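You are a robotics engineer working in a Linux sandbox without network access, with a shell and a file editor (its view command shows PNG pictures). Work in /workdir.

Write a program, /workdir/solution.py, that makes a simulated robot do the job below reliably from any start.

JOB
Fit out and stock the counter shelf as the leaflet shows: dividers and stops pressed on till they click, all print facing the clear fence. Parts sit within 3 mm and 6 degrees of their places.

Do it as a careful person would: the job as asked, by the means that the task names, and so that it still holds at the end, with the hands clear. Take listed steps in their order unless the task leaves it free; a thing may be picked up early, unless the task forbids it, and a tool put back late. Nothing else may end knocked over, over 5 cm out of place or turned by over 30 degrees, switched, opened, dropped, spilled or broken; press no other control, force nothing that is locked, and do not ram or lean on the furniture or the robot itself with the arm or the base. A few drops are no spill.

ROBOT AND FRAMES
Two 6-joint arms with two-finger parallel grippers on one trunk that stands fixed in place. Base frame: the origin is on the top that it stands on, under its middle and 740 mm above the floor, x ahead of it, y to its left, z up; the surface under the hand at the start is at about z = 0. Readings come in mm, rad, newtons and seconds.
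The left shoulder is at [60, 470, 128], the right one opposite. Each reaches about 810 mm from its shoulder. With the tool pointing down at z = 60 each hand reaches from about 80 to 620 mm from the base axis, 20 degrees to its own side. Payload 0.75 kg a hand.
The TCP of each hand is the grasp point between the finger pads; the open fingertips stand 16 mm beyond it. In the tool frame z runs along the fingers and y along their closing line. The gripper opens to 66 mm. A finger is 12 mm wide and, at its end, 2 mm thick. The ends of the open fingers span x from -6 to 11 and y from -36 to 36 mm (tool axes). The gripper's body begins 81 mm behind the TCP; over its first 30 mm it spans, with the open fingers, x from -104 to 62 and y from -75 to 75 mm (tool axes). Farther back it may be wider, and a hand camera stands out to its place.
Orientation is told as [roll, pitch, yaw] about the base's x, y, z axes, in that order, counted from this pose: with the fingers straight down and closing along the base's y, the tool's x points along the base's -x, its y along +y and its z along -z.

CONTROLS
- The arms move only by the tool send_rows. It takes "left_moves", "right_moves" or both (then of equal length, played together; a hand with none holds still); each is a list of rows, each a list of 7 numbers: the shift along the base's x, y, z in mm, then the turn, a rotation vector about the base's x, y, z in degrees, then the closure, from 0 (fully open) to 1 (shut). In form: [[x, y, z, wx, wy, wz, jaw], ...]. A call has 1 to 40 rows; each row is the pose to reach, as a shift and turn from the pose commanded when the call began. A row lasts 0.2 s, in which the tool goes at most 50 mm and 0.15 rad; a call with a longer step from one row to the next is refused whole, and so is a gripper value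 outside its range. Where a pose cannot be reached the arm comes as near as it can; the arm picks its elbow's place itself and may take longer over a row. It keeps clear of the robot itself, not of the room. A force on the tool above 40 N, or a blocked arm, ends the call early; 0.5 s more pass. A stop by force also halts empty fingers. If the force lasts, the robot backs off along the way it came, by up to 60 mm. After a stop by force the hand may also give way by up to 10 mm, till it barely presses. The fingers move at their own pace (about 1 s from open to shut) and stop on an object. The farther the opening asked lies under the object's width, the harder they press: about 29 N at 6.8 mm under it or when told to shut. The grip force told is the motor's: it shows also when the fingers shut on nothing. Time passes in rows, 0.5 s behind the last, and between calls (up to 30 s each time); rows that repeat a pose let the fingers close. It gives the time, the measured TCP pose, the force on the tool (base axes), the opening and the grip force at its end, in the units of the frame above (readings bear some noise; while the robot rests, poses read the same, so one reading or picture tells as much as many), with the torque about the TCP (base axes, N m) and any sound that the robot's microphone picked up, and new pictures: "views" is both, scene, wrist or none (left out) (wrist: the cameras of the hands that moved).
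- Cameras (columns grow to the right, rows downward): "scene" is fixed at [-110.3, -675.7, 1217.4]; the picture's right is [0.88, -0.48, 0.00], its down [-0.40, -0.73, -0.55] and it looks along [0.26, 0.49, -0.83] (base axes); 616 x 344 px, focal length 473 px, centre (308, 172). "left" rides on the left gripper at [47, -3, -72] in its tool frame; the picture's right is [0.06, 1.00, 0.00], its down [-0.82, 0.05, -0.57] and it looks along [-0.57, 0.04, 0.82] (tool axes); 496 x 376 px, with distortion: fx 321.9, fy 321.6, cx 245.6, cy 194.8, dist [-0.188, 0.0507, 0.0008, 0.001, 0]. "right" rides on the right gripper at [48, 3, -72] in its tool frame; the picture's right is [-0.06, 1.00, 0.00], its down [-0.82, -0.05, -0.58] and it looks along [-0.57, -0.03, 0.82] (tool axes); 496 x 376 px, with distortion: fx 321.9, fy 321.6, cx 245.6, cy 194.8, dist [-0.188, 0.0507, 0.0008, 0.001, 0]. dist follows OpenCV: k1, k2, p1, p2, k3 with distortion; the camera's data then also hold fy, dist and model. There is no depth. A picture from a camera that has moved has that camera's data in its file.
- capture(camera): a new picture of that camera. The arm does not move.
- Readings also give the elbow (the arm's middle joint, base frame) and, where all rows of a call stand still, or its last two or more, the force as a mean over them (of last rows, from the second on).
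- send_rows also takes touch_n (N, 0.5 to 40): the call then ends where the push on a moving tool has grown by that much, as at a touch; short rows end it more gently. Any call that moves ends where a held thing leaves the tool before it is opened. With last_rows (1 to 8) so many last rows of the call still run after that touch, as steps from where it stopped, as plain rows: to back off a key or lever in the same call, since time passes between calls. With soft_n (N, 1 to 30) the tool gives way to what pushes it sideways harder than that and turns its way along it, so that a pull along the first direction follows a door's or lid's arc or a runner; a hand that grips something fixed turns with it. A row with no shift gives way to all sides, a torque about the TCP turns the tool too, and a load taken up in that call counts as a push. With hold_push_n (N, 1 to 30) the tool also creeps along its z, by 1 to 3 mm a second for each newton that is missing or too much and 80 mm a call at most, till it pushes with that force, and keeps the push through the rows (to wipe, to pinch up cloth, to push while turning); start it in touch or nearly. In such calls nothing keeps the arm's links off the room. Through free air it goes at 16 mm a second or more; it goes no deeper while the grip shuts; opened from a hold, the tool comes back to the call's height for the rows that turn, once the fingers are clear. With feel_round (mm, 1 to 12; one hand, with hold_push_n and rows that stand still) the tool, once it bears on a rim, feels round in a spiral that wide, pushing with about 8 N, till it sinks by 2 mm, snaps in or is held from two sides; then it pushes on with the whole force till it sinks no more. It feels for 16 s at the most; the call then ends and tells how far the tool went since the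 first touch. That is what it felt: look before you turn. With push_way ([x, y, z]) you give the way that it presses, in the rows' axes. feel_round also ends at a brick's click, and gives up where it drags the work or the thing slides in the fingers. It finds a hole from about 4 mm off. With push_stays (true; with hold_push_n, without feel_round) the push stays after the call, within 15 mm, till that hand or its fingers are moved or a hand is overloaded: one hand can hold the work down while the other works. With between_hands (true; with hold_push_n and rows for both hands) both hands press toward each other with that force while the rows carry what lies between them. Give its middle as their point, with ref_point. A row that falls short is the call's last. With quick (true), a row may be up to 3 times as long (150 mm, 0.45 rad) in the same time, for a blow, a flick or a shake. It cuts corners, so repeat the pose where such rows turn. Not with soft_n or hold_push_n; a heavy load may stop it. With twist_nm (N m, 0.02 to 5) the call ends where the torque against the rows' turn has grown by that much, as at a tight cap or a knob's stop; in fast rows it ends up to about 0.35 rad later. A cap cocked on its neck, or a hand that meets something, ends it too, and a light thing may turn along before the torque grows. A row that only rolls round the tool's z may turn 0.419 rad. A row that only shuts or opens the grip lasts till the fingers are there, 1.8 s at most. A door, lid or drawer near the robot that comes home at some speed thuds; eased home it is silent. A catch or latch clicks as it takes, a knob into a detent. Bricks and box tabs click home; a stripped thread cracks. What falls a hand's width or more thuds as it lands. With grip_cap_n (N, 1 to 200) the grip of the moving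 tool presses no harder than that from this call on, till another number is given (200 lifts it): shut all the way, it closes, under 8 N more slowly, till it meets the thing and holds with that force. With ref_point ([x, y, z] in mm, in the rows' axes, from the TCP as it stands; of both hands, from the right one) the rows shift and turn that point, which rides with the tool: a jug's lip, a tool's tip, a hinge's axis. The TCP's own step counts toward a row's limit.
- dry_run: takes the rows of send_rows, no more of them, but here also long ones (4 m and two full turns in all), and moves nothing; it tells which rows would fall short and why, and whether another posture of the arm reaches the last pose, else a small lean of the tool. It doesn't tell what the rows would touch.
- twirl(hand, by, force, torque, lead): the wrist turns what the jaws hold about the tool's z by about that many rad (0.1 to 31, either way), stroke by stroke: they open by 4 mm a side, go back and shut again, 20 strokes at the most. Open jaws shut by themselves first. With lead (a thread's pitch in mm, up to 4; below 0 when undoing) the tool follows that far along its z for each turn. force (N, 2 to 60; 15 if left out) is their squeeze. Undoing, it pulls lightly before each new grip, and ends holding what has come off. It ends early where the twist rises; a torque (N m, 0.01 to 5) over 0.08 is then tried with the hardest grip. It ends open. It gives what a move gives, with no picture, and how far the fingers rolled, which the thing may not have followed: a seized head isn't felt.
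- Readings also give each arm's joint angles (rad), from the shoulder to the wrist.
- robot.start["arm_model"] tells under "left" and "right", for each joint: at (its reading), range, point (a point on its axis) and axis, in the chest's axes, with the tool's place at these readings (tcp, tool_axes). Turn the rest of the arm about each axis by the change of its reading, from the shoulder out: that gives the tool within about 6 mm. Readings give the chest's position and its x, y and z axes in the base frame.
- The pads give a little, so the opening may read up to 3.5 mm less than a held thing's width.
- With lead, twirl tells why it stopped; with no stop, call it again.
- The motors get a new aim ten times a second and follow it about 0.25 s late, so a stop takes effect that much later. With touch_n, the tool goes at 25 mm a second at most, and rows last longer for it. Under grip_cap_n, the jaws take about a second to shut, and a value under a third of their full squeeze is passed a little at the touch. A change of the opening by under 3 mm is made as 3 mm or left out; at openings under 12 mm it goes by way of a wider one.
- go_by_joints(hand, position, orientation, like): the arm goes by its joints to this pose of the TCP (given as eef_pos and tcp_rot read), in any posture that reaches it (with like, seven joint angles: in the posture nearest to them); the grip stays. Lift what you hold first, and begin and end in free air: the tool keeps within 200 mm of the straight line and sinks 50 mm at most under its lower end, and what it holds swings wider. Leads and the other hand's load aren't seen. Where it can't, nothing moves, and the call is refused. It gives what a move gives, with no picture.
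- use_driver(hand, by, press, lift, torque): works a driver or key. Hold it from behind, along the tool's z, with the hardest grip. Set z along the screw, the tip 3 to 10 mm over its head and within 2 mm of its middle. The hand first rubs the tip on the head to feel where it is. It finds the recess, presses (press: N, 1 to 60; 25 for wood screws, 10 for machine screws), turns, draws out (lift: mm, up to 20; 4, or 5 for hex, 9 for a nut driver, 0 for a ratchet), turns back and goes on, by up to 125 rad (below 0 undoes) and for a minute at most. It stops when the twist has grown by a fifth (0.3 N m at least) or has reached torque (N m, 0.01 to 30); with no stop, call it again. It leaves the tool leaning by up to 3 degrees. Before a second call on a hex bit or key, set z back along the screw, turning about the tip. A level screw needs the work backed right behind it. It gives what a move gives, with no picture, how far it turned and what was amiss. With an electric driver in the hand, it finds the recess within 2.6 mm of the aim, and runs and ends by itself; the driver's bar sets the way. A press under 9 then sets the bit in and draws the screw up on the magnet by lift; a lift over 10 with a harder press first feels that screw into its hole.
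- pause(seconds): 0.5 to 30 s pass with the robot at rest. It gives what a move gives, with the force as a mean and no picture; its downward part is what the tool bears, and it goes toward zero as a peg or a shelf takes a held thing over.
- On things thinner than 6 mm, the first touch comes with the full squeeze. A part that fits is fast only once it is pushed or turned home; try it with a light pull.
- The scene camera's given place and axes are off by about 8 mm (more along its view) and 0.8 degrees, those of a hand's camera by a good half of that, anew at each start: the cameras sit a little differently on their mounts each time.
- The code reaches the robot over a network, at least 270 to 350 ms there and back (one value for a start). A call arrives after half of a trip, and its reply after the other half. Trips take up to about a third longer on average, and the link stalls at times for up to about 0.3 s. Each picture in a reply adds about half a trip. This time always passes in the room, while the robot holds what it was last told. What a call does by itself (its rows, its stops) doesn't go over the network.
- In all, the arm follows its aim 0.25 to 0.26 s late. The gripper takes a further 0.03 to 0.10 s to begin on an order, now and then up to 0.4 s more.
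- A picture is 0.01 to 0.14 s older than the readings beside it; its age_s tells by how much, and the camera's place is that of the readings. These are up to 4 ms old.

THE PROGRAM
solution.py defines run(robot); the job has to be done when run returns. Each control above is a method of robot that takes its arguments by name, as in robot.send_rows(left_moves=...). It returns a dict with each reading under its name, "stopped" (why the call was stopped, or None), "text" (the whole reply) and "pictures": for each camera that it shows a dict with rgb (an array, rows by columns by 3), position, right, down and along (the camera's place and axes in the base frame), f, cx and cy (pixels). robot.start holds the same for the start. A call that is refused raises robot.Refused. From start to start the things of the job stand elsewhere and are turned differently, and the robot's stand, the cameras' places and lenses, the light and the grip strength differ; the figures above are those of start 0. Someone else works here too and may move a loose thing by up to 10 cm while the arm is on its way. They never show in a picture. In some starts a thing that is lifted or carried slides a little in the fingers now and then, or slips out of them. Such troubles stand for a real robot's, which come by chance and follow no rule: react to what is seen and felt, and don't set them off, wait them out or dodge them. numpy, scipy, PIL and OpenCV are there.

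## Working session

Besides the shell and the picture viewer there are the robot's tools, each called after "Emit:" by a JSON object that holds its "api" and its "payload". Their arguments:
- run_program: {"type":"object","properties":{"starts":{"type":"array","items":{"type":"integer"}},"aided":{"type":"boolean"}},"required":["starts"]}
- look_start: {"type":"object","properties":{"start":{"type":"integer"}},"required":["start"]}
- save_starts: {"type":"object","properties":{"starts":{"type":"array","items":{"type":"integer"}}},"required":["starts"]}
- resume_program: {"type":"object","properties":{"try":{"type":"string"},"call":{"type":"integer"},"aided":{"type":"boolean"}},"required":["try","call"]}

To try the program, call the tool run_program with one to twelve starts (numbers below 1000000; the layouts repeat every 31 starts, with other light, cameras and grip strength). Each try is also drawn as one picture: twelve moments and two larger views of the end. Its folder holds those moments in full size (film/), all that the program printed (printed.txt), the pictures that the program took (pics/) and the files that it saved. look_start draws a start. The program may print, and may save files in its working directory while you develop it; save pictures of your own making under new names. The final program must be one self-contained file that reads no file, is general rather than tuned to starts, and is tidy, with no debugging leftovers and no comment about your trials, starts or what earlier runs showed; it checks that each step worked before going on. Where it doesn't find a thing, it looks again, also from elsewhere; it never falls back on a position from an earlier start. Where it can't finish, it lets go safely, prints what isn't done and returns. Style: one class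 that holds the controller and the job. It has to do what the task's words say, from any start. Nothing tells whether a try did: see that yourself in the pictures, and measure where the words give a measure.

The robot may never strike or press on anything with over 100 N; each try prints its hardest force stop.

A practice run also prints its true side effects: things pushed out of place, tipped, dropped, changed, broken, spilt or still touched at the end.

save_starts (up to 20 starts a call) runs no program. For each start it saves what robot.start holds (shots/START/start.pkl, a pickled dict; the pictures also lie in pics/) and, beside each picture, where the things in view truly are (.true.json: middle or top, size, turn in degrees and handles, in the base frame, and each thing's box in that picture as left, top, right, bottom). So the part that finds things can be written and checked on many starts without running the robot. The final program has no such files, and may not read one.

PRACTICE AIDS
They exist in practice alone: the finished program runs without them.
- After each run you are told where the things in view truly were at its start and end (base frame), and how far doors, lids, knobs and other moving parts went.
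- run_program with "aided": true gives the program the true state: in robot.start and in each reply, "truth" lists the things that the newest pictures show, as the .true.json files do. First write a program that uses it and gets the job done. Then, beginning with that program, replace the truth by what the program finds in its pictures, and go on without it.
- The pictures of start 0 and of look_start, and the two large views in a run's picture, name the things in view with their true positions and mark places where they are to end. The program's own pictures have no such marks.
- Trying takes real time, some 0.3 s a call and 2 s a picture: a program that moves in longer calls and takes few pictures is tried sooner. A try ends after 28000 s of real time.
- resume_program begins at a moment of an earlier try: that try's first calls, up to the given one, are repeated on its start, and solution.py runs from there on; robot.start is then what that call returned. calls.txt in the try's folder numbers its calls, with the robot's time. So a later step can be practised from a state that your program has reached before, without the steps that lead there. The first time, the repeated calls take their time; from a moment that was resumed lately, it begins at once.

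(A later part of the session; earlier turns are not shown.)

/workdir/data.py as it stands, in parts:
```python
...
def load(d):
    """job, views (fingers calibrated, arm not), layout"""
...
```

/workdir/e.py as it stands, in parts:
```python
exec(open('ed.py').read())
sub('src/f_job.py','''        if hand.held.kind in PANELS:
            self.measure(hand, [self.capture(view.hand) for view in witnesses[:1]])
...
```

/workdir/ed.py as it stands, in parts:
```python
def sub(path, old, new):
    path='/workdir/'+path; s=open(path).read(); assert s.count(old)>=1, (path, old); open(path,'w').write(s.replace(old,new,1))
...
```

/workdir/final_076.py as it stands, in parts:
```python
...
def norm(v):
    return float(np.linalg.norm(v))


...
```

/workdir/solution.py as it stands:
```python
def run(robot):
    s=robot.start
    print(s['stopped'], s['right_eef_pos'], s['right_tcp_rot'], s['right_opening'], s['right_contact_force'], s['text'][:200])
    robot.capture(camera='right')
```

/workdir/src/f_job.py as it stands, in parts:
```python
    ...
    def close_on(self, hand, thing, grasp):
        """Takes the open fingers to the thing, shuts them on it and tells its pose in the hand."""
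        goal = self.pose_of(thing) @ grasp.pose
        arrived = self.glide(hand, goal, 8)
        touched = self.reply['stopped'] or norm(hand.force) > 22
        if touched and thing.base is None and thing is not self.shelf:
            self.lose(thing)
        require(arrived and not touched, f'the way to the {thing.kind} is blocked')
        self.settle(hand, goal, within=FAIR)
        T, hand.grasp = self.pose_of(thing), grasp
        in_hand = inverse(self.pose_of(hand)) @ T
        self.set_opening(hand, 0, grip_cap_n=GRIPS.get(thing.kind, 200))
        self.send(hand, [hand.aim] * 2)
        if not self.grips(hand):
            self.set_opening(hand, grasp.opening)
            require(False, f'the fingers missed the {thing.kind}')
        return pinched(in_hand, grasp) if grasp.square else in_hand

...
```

Emit:
{"api": "resume_program", "payload": {"try": "076_start243", "call": 459, "aided": true}}

```text
start 243: the program ran to its end; ended at 897 s after 1 calls; force stops 0; side effects: ln fence is still touched; picture: runs/079_start243/film.png
truly, at the start (base frame, mm): counter shelf middle [213.0, -37.0, 19.0], turned -69.0 degrees; front fence middle [417.0, -248.0, 25.0], turned -94.0 degrees; header board middle [465.0, -251.0, 76.0], turned -94.0 degrees; dish bar pack middle [285.0, -290.0, 34.0], turned -120.0 degrees; freshener pack middle [213.0, -451.0, 45.0], turned -105.0 degrees; rose soap pack middle [137.0, -267.0, 38.0], turned 174.0 degrees; lane divider middle [218.0, 159.0, 28.0], turned -82.0 degrees; lane divider middle [364.0, 202.0, 28.0], turned -56.0 degrees; lane divider middle [212.0, 211.0, 28.0], turned -89.0 degrees; lane divider middle [363.0, 310.0, 28.0], turned -89.0 degrees; back stop middle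 [431.0, -56.0, 6.0], turned -74.0 degrees; back stop middle [255.0, 358.0, 6.0], turned -59.0 degrees; back stop middle [412.0, 52.0, 6.0], turned 58.0 degrees; panel holder middle [441.0, -249.0, 13.0], turned -94.0 degrees; counter shelf leaflet middle [603.0, 70.0, 133.0], turned -90.0 degrees; figure three tile middle [345.0, 443.0, 35.0], turned -90.0 degrees
truly, at the end (base frame, mm): counter shelf middle [213.0, -37.0, 19.0], turned -69.0 degrees; front fence middle [417.0, -248.0, 25.0], turned -94.0 degrees; header board middle [468.0, -251.0, 75.0], turned -94.0 degrees; dish bar pack middle [285.0, -290.0, 34.0], turned -120.0 degrees; freshener pack middle [213.0, -451.0, 45.0], turned -105.0 degrees; rose soap pack middle [137.0, -267.0, 38.0], turned 174.0 degrees; lane divider middle [204.0, -14.0, 46.0], turned -69.0 degrees; lane divider middle [165.0, 87.0, 46.0], turned -68.0 degrees; lane divider middle [261.0, -161.0, 46.0], turned -69.0 degrees; lane divider middle [229.0, -78.0, 46.0], turned -68.0 degrees; back stop middle [185.0, 36.0, 39.0], turned -68.0 degrees; back stop middle [217.0, -46.0, 39.0], turned -69.0 degrees; back stop middle [246.0, -119.0, 39.0], turned -70.0 degrees; panel holder middle [441.0, -249.0, 13.0], turned -94.0 degrees; figure nine tile middle [345.0, 539.0, 35.0], turned -90.0 degrees; figure one tile middle [345.0, 491.0, 35.0], turned -90.0 degrees
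None [428.9, -327.8, 71.4] [0.047, 0.44, -1.726] 15.1 [-0.2, -3.2, 37.7] t: 896.0
left_eef_pos: [316.8, 520.2, 344.3]
left_tcp_rot: [-0.026, 0.069, -0.014]
left_contact_force: [1.4, -0.1, 0.4]
left_moment: [0.01, -0.01, 0.05]
left_opening: 13.8
left_grip_force: 0.1
left_jo
```

```bash
cd /workdir && sed -n 1,140p src/d_plan.py; grep -n "def gripper_solids" -A28 src/*.py
```

```text
# ---------------------------------------------------------------- grasps

# Where each part belongs, in the shelf's frame and in the leaflet's order.
PLACES = {
    'stop': [shift(x, STUD_Y, DECK) for x in STUDS],
    'divider': [shift(x, 0, DECK) @ about('z', 90) for x in RAILS],
    'fence': [shift(0, FENCE_Y, DECK)],
    **{kind: [shift(x, PACK_Y, DECK)] for kind, x in zip(PACK_SIZES, STUDS)},
    'header': [shift(0, HEADER_Y + .4, DECK)],
}
RACKED = {'fence': shift(0, -HOLDER_SLOTS, HOLDER_FLOOR), 'header': shift(0, HOLDER_SLOTS, HOLDER_FLOOR)}
STEPS = [('stop',), ('divider',), ('fence',), tuple(PACK_SIZES), ('header',)]

# The grip (N) for the packs: two hands together must not crush one.
GRIPS = {'green': 25, 'blue': 15, 'red': 25}

# For a part that stands: the fingertips' height on it and their places along it, the tool's greatest lean,
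# the play on each side as they come down, and the heights over its seat at which it arrives and enters its place.
HOLDS = {
    'stop': Record(height=22, along=(0,), lean=30, play=9, hover=40, entry=8),
    'divider': Record(height=35, along=(0, 38), lean=45, play=9, hover=40, entry=8),
    'fence': Record(height=23.5, along=(0, 30, 55, 65, 75, 85, 95, 105), lean=40, play=6, hover=65, entry=10),
    'header': Record(height=112, along=(0, 20, 40, 60), lean=35, play=10, hover=45, entry=20),
    'green': Record(height=47, along=(0, 12, 25), lean=60, play=10.5, hover=70, entry=11),
    'blue': Record(height=68, along=(0, 8), lean=60, play=10.5, hover=70, entry=11),
    'red': Record(height=54, along=(0, 10, 18), lean=60, play=10.5, hover=70, entry=11),
}
# The tries to enter a panel: the end that goes in first, and how far to its side it is aimed.
PANEL_TRIES = [(0, 0), (1, 0), (-1, 0), (1, 1.6), (-1, -1.6), (0, 0)]
RISE = 40.0
RELEASE = 10.0
DETOUR = 8.0
HARD = 24.0
DOUBT = 5.0
PATIENCE = 12
SHELF_LEEWAY = 43.0
SPARE_TRAVEL = np.array([.008, .05, .03, .05, .04, .1])
MEETING_TRAVEL = np.array([.1, .1, .1, .1, .1, .35])


def make_grasp(tips, lean, width, play, cost, rest=np.eye(4)):
    """A grasp on a part in this rest. The fingertips lie at the pose tips over the table and close along its y."""
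    tips = inverse(rest) @ tips
    return Record(pose=tips @ about('y', lean) @ DOWN @ shift(*-TIP), tips=tips[:3, 3], width=width, rest=rest,
                  opening=min(width + 2 * play, FULL_OPENING), cost=cost + (lean / 15) ** 2, square=True)


def by_cost(options):
    return sorted(options, key=lambda option: option.cost)


def standing_grasps(kind):
    hold, (a, b, _) = HOLDS[kind], SHAPES[kind].high
    places, leans = {side * x for x in hold.along for side in (1, -1)}, range(-hold.lean, hold.lean + 1, 5)
    ways = [(yaw, 2 * b if kind in PACK_SIZES else 3.5) for yaw in (0, 180)]
    grasps = [make_grasp(about('z', yaw) @ shift(x, 0, hold.height), lean, width, hold.play, (3 * x / a) ** 2)
              for (yaw, width), x, lean in itertools.product(ways, places, leans)]
    return by_cost(grasp for grasp in grasps if clearance(grasp.pose @ GRIPPER_BODY, SHAPES[kind].solids) > 8)


def pinches(rest, points, yaw, width, heights, slants=(0,), most=40):
    """Grasps with the fingertips low at these points of a thing in this rest, which close across the yaw."""
    return by_cost(make_grasp(shift(*apply(rest, point)[:2], height + 5.5 * np.sin(np.radians(abs(lean))))
                              @ about('z', yaw) @ about('x', slant) @ way, lean, width, 9,
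                              ((slant - slants[0]) / 5) ** 2 + height - heights[0] + abs(point[0]) / 40, rest)
                   for point, height, slant, way, lean
                   in itertools.product(points, heights, slants, EITHER_WAY, range(-most, most + 1, 5)))


def fallen_grasps(kind):
    """For each way in which a part can lie and yet be taken up: its grasps."""
    if kind not in PACK_SIZES:
        rest = lying(kind)
        return {'stop': [pinches(rest, [(0, 0, 7)], 90, 32, (3.5, 8), (0, 5, -5, 10, -10)),
                         pinches(lying(kind, 'y'), [(0, 0, 5)], 0, 16.4, (14, 20), (0, 8, -8))],
                'divider': [pinches(rest, [(x, 4, 5.4) for x in (0, 32, -32)], 0, 10.8, (9.5,), (7, 0), 30)],
                'fence': [pinches(rest, [(x, 0, 17) for x in (0, 40, -40, 80, -80)], 0, 34, (.5,), most=20)],
                'header': []}[kind]
    (a, b, c), middle = PACK_SIZES[kind], [SHAPES[kind].middle]
    ways = [('y', 90, 0, b, a), ('y', -90, 0, b, a), ('x', 180, 0, b, c), ('x', 90, 90, a, b), ('x', -90, 90, a, b)]
    return [pinches(lying(kind, axis, degrees), middle, yaw, width, (top - 24, top - 16), (0, 8, -8))
            for axis, degrees, yaw, width, top in ways if width < FULL_OPENING - 10]


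STANDING_GRASPS = {kind: standing_grasps(kind) for kind in HOLDS}
ALL_GRASPS = {kind: [STANDING_GRASPS[kind], *fallen_grasps(kind)] for kind in HOLDS}
ALL_GRASPS['shelf'] = [pinches(np.eye(4), [(x, 0, 0) for x in RAILS], 90, 5.5, (DECK + 3,), most=25)]


def stands(T):
    return T[2, 2] > .7


def grasps_at(kind, T):
    """The grasps for a thing that stands or lies about like this."""
    return next((grasps for grasps in ALL_GRASPS[kind] if grasps[0].rest[2, :3] @ T[2, :3] > .7), [])


def skewed_grasps(kind, T):
    """Grasps that are turned about the upright against the part's faces: good enough to move it."""
    grasps = []
    for grasp, skew in itertools.product(grasps_at(kind, T), (10, -10, 20, -20, 30, -30)):
        skewed = twisted(shift(*grasp.tips), np.r_[NOWHERE, T[2, :3] * np.radians(skew)], grasp.pose)
        opening = min(grasp.opening + abs(skew), FULL_OPENING)
        if clearance(skewed @ gripper_solids(opening), SHAPES[kind].solids) > 2:
            grasps.append(Record(**{**vars(grasp), 'pose': skewed, 'opening': opening, 'square': False,
                                    'cost': grasp.cost + (skew / 7) ** 2}))
    return by_cost(grasps)


def loose_grasps(kind, T):
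    """Grasps across any two faces of a part that lies askew, from any side but from below."""
    shape, grasps = SHAPES[kind], []
    rests = [np.eye(4), *[lying(kind, *way) for way in (('x', 90), ('x', -90), ('x', 180), ('y', 90), ('y', -90))]]
    for (middle, _, halves), k in itertools.product(zip(*box_parts(shape.solids)), range(3)):
        spans = np.linspace(-1, 1, 5)[:, None] * np.maximum(0, halves - 12) * (np.arange(3) != k)
        points = middle + np.unique(np.round(list(itertools.product(*spans.T)) + NOWHERE, -1), axis=0)
        for point, degrees, aside in itertools.product(points, range(0, 360, 10), (0, 4, -4)) if halves[k] < 28 else ():
            tips = pose(np.roll(np.eye(3), k - 1, 0), point) @ about('y', degrees) @ shift(aside, 0, -4)
            steep, tool = T[2, :3] @ tips[:3, 2], tips @ DOWN @ shift(*-TIP)
            if steep > -.1 and clearance(tool @ gripper_solids(2 * halves[k] + 2), shape.solids) > .5:
                rest = max(rests, key=lambda rest: rest[2, :3] @ tips[:3, 2])
                cost = 12 * (1 - steep) + (norm(point - shape.middle) / 40) ** 2 + abs(aside) / 2
                grasps += [make_grasp(rest @ tips @ way, 0, 2 * halves[k], 6, cost, rest) for way in EITHER_WAY]
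    return by_cost(grasps)


def nudges(kind, T):
    """Poses to which shut fingers can bring a part that lies on its face, each with the fingers' poses on that face.

    A pack is tipped up over one of its long edges; a thin part is drawn along and comes to lie flat.
    """
    (a, b, c), up, middle = SHAPES[kind].high, np.sign(T[2, 1]), SHAPES[kind].middle

    def touches(points, slants):
        ways = itertools.product(points, range(0, 360, 90), slants, (0, 15, -15))
        return by_cost(make_grasp(shift(*apply(T, point)) @ about('z', heading(T) + yaw) @ about('x', slant), lean,
                                  0, 0, abs(point[0]) / 40 + (slant / 30) ** 2, T) for point, yaw, slant, lean in ways)
src/a_geom.py:240:def gripper_solids(opening):
src/a_geom.py-241-    return np.concatenate([GRIPPER_BODY, finger_solids(opening)])
```

Emit:
{"api": "resume_program", "payload": {"try": "076_start243", "call": 458, "aided": true}}

```text
start 243: the program ran to its end; ended at 895 s after 1 calls; force stops 0; side effects: ln header is still touched; picture: runs/080_start243/film.png
truly, at the start (base frame, mm): counter shelf middle [213.0, -37.0, 19.0], turned -69.0 degrees; front fence middle [417.0, -248.0, 25.0], turned -94.0 degrees; header board middle [465.0, -251.0, 76.0], turned -94.0 degrees; dish bar pack middle [285.0, -290.0, 34.0], turned -120.0 degrees; freshener pack middle [213.0, -451.0, 45.0], turned -105.0 degrees; rose soap pack middle [137.0, -267.0, 38.0], turned 174.0 degrees; lane divider middle [218.0, 159.0, 28.0], turned -82.0 degrees; lane divider middle [364.0, 202.0, 28.0], turned -56.0 degrees; lane divider middle [212.0, 211.0, 28.0], turned -89.0 degrees; lane divider middle [363.0, 310.0, 28.0], turned -89.0 degrees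; back stop middle [431.0, -56.0, 6.0], turned -74.0 degrees; back stop middle [255.0, 358.0, 6.0], turned -59.0 degrees; back stop middle [412.0, 52.0, 6.0], turned 58.0 degrees; panel holder middle [441.0, -249.0, 13.0], turned -94.0 degrees; counter shelf leaflet middle [603.0, 70.0, 133.0], turned -90.0 degrees; figure three tile middle [345.0, 443.0, 35.0], turned -90.0 degrees
truly, at the end (base frame, mm): counter shelf middle [213.0, -37.0, 19.0], turned -69.0 degrees; front fence middle [417.0, -248.0, 25.0], turned -94.0 degrees; header board middle [468.0, -251.0, 75.0], turned -94.0 degrees; dish bar pack middle [285.0, -290.0, 34.0], turned -120.0 degrees; freshener pack middle [213.0, -451.0, 45.0], turned -105.0 degrees; rose soap pack middle [137.0, -267.0, 38.0], turned 174.0 degrees; lane divider middle [204.0, -14.0, 46.0], turned -69.0 degrees; lane divider middle [165.0, 87.0, 46.0], turned -68.0 degrees; lane divider middle [261.0, -161.0, 46.0], turned -69.0 degrees; lane divider middle [229.0, -78.0, 46.0], turned -68.0 degrees; back stop middle [185.0, 36.0, 39.0], turned -68.0 degrees; back stop middle [217.0, -46.0, 39.0], turned -69.0 degrees; back stop middle [246.0, -119.0, 39.0], turned -70.0 degrees; panel holder middle [441.0, -249.0, 13.0], turned -94.0 degrees; figure nine tile middle [345.0, 539.0, 35.0], turned -90.0 degrees; figure one tile middle [345.0, 491.0, 35.0], turned -90.0 degrees
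None [428.4, -326.9, 72.6] [0.037, 0.449, -1.733] 15.1 [-0.6, -3.7, 20.4] t: 894.5
left_eef_pos: [316.9, 520.1, 344.3]
left_tcp_rot: [-0.026, 0.069, -0.014]
left_contact_force: [1.5, -0.1, 0.4]
left_moment: [0.01, -0.01, 0.05]
left_opening: 13.8
left_grip_force: 0.1
left_jo
```

```bash
cd /workdir && sed -n 1,120p dev/main.py | cut -c1-260 | head -70; grep -n "^FINE\|^FAIR\|^STANDING \|^TRIM\|^STIFF\|^DEAD\|^ON_TABLE\|^IN_SLOT\|^PANEL_EDGE" src/*.py
```

```text
import traceback, os, functools
def fmt(a):
    if isinstance(a,Record):
        if hasattr(a,'arm'): return a.name
        if hasattr(a,'kind'): return a.kind
        if hasattr(a,'rgb'): return f'view{getattr(a,"n","")}'
        if hasattr(a,'tips'): return f'g(x{a.tips[0]:.0f} c{a.cost:.1f})'
        if hasattr(a,'first'): return f'way({a.cost:.1f} '+' > '.join(h.hand.name+fmt(h.grasp) for h in (a.first,a.last) if h)+(' meet' if a.last and a.last.hand is not a.first.hand else '')+(' spot'+fmt(a.spot) if a.spot is not None else '')+')'
        return '?'
    if isinstance(a,np.ndarray): return str(a[:3,3].round().astype(int)) if a.shape==(4,4) else ''
    if callable(a) or isinstance(a,(list,tuple)): return ''
    return str(a)
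def instrument(j,rec,stop_at=None):
    depth=[0]; t0=time.time()
    def truth_of(th):
        T=true_things(rec.calls[-1][2]); S=[t for t in T if t['name']=='counter shelf']; P=[t for t in T if KIND.get(t['name'])==th.kind]
        if not S or not P: return ''
        c=apply(j.pose_of(th),SHAPES[th.kind].middle); t=min(P,key=lambda t:norm(c-t['centre']))
        return f'true {apply(inverse(true_pose(S[0])),t["centre"])} yaw {(t["yaw"]-S[0]["yaw"]+180)%360-180:.0f} tilt {t.get("tilt")}'
    def wrap(name,before=True):
        f=getattr(j,name)
        def g(*a,**k):
            if before: say('  '*depth[0]+f'{name}('+' '.join(map(fmt,a))+f') #{len(rec.calls)-1+rec.base} t{j.reply["t"]:.0f} r{time.time()-t0:.0f}')
            depth[0]+=1
            try: r=f(*a,**k)
            except RuntimeError as e:
                if not hasattr(e,'told'): e.told=1; say('  '*depth[0]+'TROUBLE',e)
                raise
            finally: depth[0]-=1
            x=''
            if name=='register': x=f' {last[0].score:.2f}/{last[0].count}'
            if name=='sits_right': x=f' {(inverse(j.shelf.pose)@j.pose_of(a[0])-a[1])[:3,3]} '+truth_of(a[0])
            if not before or (r is not None): say('  '*depth[0]+f'{name}('+('' if before else ' '.join(map(fmt,a)))+') -> '+fmt(r)+x)
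            return r
        setattr(j,name,g)
    for n in ('survey','pick_up','hand_over','set_down','slide_shelf','nudge','insert','recover','search_again','read_print','review','put_down'): wrap(n)
    for n in ('plan','enter','push_home','sits_right','register'): wrap(n,False)
    cap=j.capture
    def capture(hand):
        v=cap(hand); v.n=rec.npic; v.truth=true_things(rec.calls[-1][2]); return v
    j.capture=capture
    last=[None]; bf=best_fit
    allf=[]
    def best_fit_(*a,**k): last[0]=bf(*a,**k); allf.append(last[0]); return last[0]
    globals()['best_fit']=best_fit_
    rf=j.refit
    def refit(views,thing,spread,tries=8):
        view=views[0]; T=j.pose_of(thing); shape=j.shape_of(thing); bl=j.solids(thing); del allf[:]; r=rf(views,thing,spread,tries); f=max(allf,key=lambda f:f.score); alt=' alt'+str([round(float(x.score),2) for x in allf]) if allf[1:] else ''; d=difference(f.p
        if VERBOSE or not r: say('  '*depth[0]+f'refit {thing.kind} v{view.n}{view.hand.name[0]} {f.score:.2f}/{f.count}',d[:3],np.degrees(d[3:]),alt+('' if r else 'FAILED'))
        im=view.__dict__.setdefault('im',view.rgb[...,::-1].copy())
        for p in project(view,apply(f.pose,shape.points[visible_samples(view,shape,f.pose,bl)]))[0]: cv2.circle(im,tuple(np.round(p).astype(int).tolist()),0,(0,255,255) if r else (0,0,255),-1)
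        cv2.imwrite(f'v{view.n}.jpg',im,[1,92]); return r
    j.refit=refit
    snd=j.send
    def send(hand,aims,**o):
        r=snd(hand,aims,**o); x=j.reply
        if not r or x.get('heard'): say('  '*depth[0]+'send',hand.name,r,x['stopped'],x.get('heard'),hand.force,'OOR' if 'out of reach' in x['text'] else '',f'#{len(rec.calls)-1+rec.base}')
        return r
    j.send=send
    ms=j.measure
    def measure(hand,w):
        dump(j,f'm{rec.npic+1}.pkl',rec) if KEEP else 0
        ms(hand,w); th=hand.held; rel=inverse(j.shelf.pose)@j.pose_of(th); s=''
        s=truth_of(th)
        W=w; w=W[-1] if W else None
        for w in W:
            im=w.rgb[...,::-1].copy()
            for it in (th,j.shelf):
                sh=j.shape_of(it); Tt=j.pose_of(it)
                for p in project(w,apply(Tt,sh.points[visible_samples(w,sh,Tt,j.solids(it))]))[0]: cv2.circle(im,tuple(np.round(p).astype(int).tolist()),0,(0,255,255),-1)
src/a_geom.py:94:DEAD_BAND = np.array([.004, .0105, .0045, .0015, .001, .0045])
src/a_geom.py:95:STIFFNESS = np.array([90, 320, 280, 45, 98, 40.0])
src/a_geom.py:96:TRIM = np.array([.015, .008, .012, .03, .03, .03])
src/d_plan.py:261:PANEL_EDGE_ON = np.array([1, 5, 1, .05, .01, .05])
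src/d_plan.py:262:IN_SLOT = np.array([1, 5, 1, .003, .003, .02])
src/d_plan.py:263:ON_TABLE = np.array([7, 7, 2, .01, .01, .08])
src/d_plan.py:267:FINE = np.array([.5, .5, 1.5, .012, .012, .006])
src/d_plan.py:268:FAIR = np.array([1.5, 1.5, 1.5, .03, .03, .025])
src/d_plan.py:269:STANDING = np.array([.7, .7, 1.7, .03, .03, .015])
```

```bash
cd /workdir && cp final_076.py solution.py && cat > q19.py <<'E'
import pickle,glob,sys,numpy as np
out=[]
for d in sorted(sum((glob.glob(f'runs/{r}_*/log.pkl') for r in sys.argv[1:]),[])):
    C=pickle.load(open(d,'rb'))
    for i,(n,k,r) in enumerate(C):
        if 'grip_cap_n' in k:
            h='left' if 'left_moves' in k else 'right'; j=i
            while C[j-1][0]=='send_rows': j-=1
            F=[np.linalg.norm(C[m][2][h+'_contact_force']) for m in range(j,i)]
            P=[np.array(C[m][2][h+'_eef_pos']) for m in range(j,i)]
            if F: out.append((F[0],max(F),len(F),np.linalg.norm(P[-1]-P[0]),P[0][2],C[i+1][2][h+'_opening'],d.split('/')[1],i))
a=np.array([o[:2] for o in out]); print(len(out),np.percentile(a,[50,90,99,100],axis=0).round(1))
for o in sorted(out,key=lambda o:-o[1])[:14]: print(np.round(o[:6],1),*o[6:])
E
python3 q19.py 073 075 077
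```

```text
549 [[ 1.9  2.1]
 [ 4.   4.4]
 [ 8.5  8.6]
 [15.  23.3]]
[ 11.2  23.3   2.    3.5 106.    0. ] 075_start231 680
[ 15.   17.1   2.    4.9 154.    0. ] 075_start232 179
[ 6.7  9.2  5.   4.  45.6  1.9] 075_start231 346
[ 9.1  9.1  4.   5.9 51.5  1.8] 073_start217 307
[ 8.7  8.7  3.   4.2 43.2  1.8] 073_start225 438
[  8.7   8.7   3.    3.8 142.9   3. ] 075_start229 704
[ 8.6  8.6  4.   1.  16.5 30.8] 073_start219 233
[ 2.9  8.6  9.  19.  73.9 44. ] 075_start231 700
[ 8.5  8.5  1.   0.  51.2  1.8] 077_start253 313
[ 8.4  8.4  1.   0.  45.4  1.9] 077_start254 341
[ 6.3  8.2  3.   3.6 50.2  1.8] 073_start220 356
[ 6.9  8.2  5.   3.1 69.6 44.5] 073_start216 846
[  8.    8.    3.    2.8 136.7   3. ] 077_start251 719
[ 2.7  8.   4.   3.1 36.9  1.8] 077_start242 338
```

```bash
cd /workdir && ls -d runs/06[0-9]_* runs/07[0-24]_* | wc -l; ls runs/06[0-9]_*/log.pkl runs/07[0-24]_*/log.pkl 2>/dev/null | wc -l; sed -i 's/\[:14\]/[:22]/' q19.py; python3 q19.py 06? 070 071 072 074
```

```text
48
48
583 [[ 1.8  2.1]
 [ 4.   4.3]
 [ 7.9  8.6]
 [16.  22.3]]
[16.  22.3  2.   0.3 17.7 33. ] 065_start206 652
[ 1.7 18.1  4.   0.8 19.6 30.9] 065_start213 158
[ 2.  14.1  4.   0.1 21.4 33. ] 061_start203 479
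[ 7.  11.5  5.   4.7 29.5 31.3] 061_start203 237
[ 9.5  9.5  1.   0.  72.2 44.7] 060_start185 886
[ 9.4  9.4  2.   1.6 89.9 44. ] 060_start169 663
[ 8.5  8.5  1.   0.  83.9 44.1] 060_start185 773
[ 7.6  8.4  3.   2.2 61.1 44.6] 071_start4 134
[ 6.1  8.3  4.   5.1 37.2  0. ] 065_start207 629
[ 8.1  8.1  2.   3.8 50.5  1.9] 065_start212 505
[ 8.   8.   2.   3.3 46.9  1.8] 060_start194 306
[ 7.9  7.9  2.   3.1 62.1 44.7] 060_start185 696
[  7.1   7.7   2.    1.3 143.7   3. ] 060_start187 863
[ 7.7  7.7  1.   0.  47.9  1.9] 061_start203 309
[ 7.6  7.6  2.   1.6 65.7 44.6] 071_start4 108
[ 3.8  7.3  4.   3.5 28.  30.9] 060_start191 229
[  7.2   7.2   1.    0.  137.3   3.1] 060_start169 727
[ 7.1  7.1  1.   0.  39.2  0. ] 065_start213 953
[ 7.1  7.1  2.   4.9 46.5  1.8] 065_start208 480
[  6.7   6.7   1.    0.  135.8   2.9] 060_start192 775
[ 6.7  6.7  1.   0.  53.1  1.8] 060_start188 418
[ 0.4  6.7  3.   3.3 49.9  2. ] 060_start191 331
```

```bash
cd /workdir && python3 - <<'E'
from ed import sub
sub('src/f_job.py',"norm(hand.force) > 22","norm(hand.force) > 17")
E
python3 build.py && diff final_076.py solution.py; cp solution.py final_081.py; cp -r src src_081; grep -n "#" solution.py | grep -v "# -----" | cut -c1-170
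```

```text
2494 lines
2103c2103
<         touched = self.reply['stopped'] or norm(hand.force) > 22
---
>         touched = self.reply['stopped'] or norm(hand.force) > 17
171:# A solid is a box, held as the matrix that maps the cube from -1 to 1 onto it.
245:# A shape holds its boxes and samples of its edges. Each sample is a row: point, tangent, the
246:# normals of its two faces, the way to its brighter side (zero if unknown) and a weight.
354:# The shelf's frame: x along it, y from the fence back to the header, z up from the table.
359:# The holder's frame: x along it, y from its fence to its header, z up from the table.
380:# Other things' edges show through the clear fence and beside it, so its own are told by its colour.
396:# The poses that look different in which a thing can rest on the table; it stands in the first.
610:# A tint is (red over green, blue over green, lightness), each as a logarithm and relative to the table.
1147:# Where each part belongs, in the shelf's frame and in the leaflet's order.
1158:# The grip (N) for the packs: two hands together must not crush one.
1161:# For a part that stands: the fingertips' height on it and their places along it, the tool's greatest lean,
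1162:# the play on each side as they come down, and the heights over its seat at which it arrives and enters its place.
1172:# The tries to enter a panel: the end that goes in first, and how far to its side it is aimed.
```

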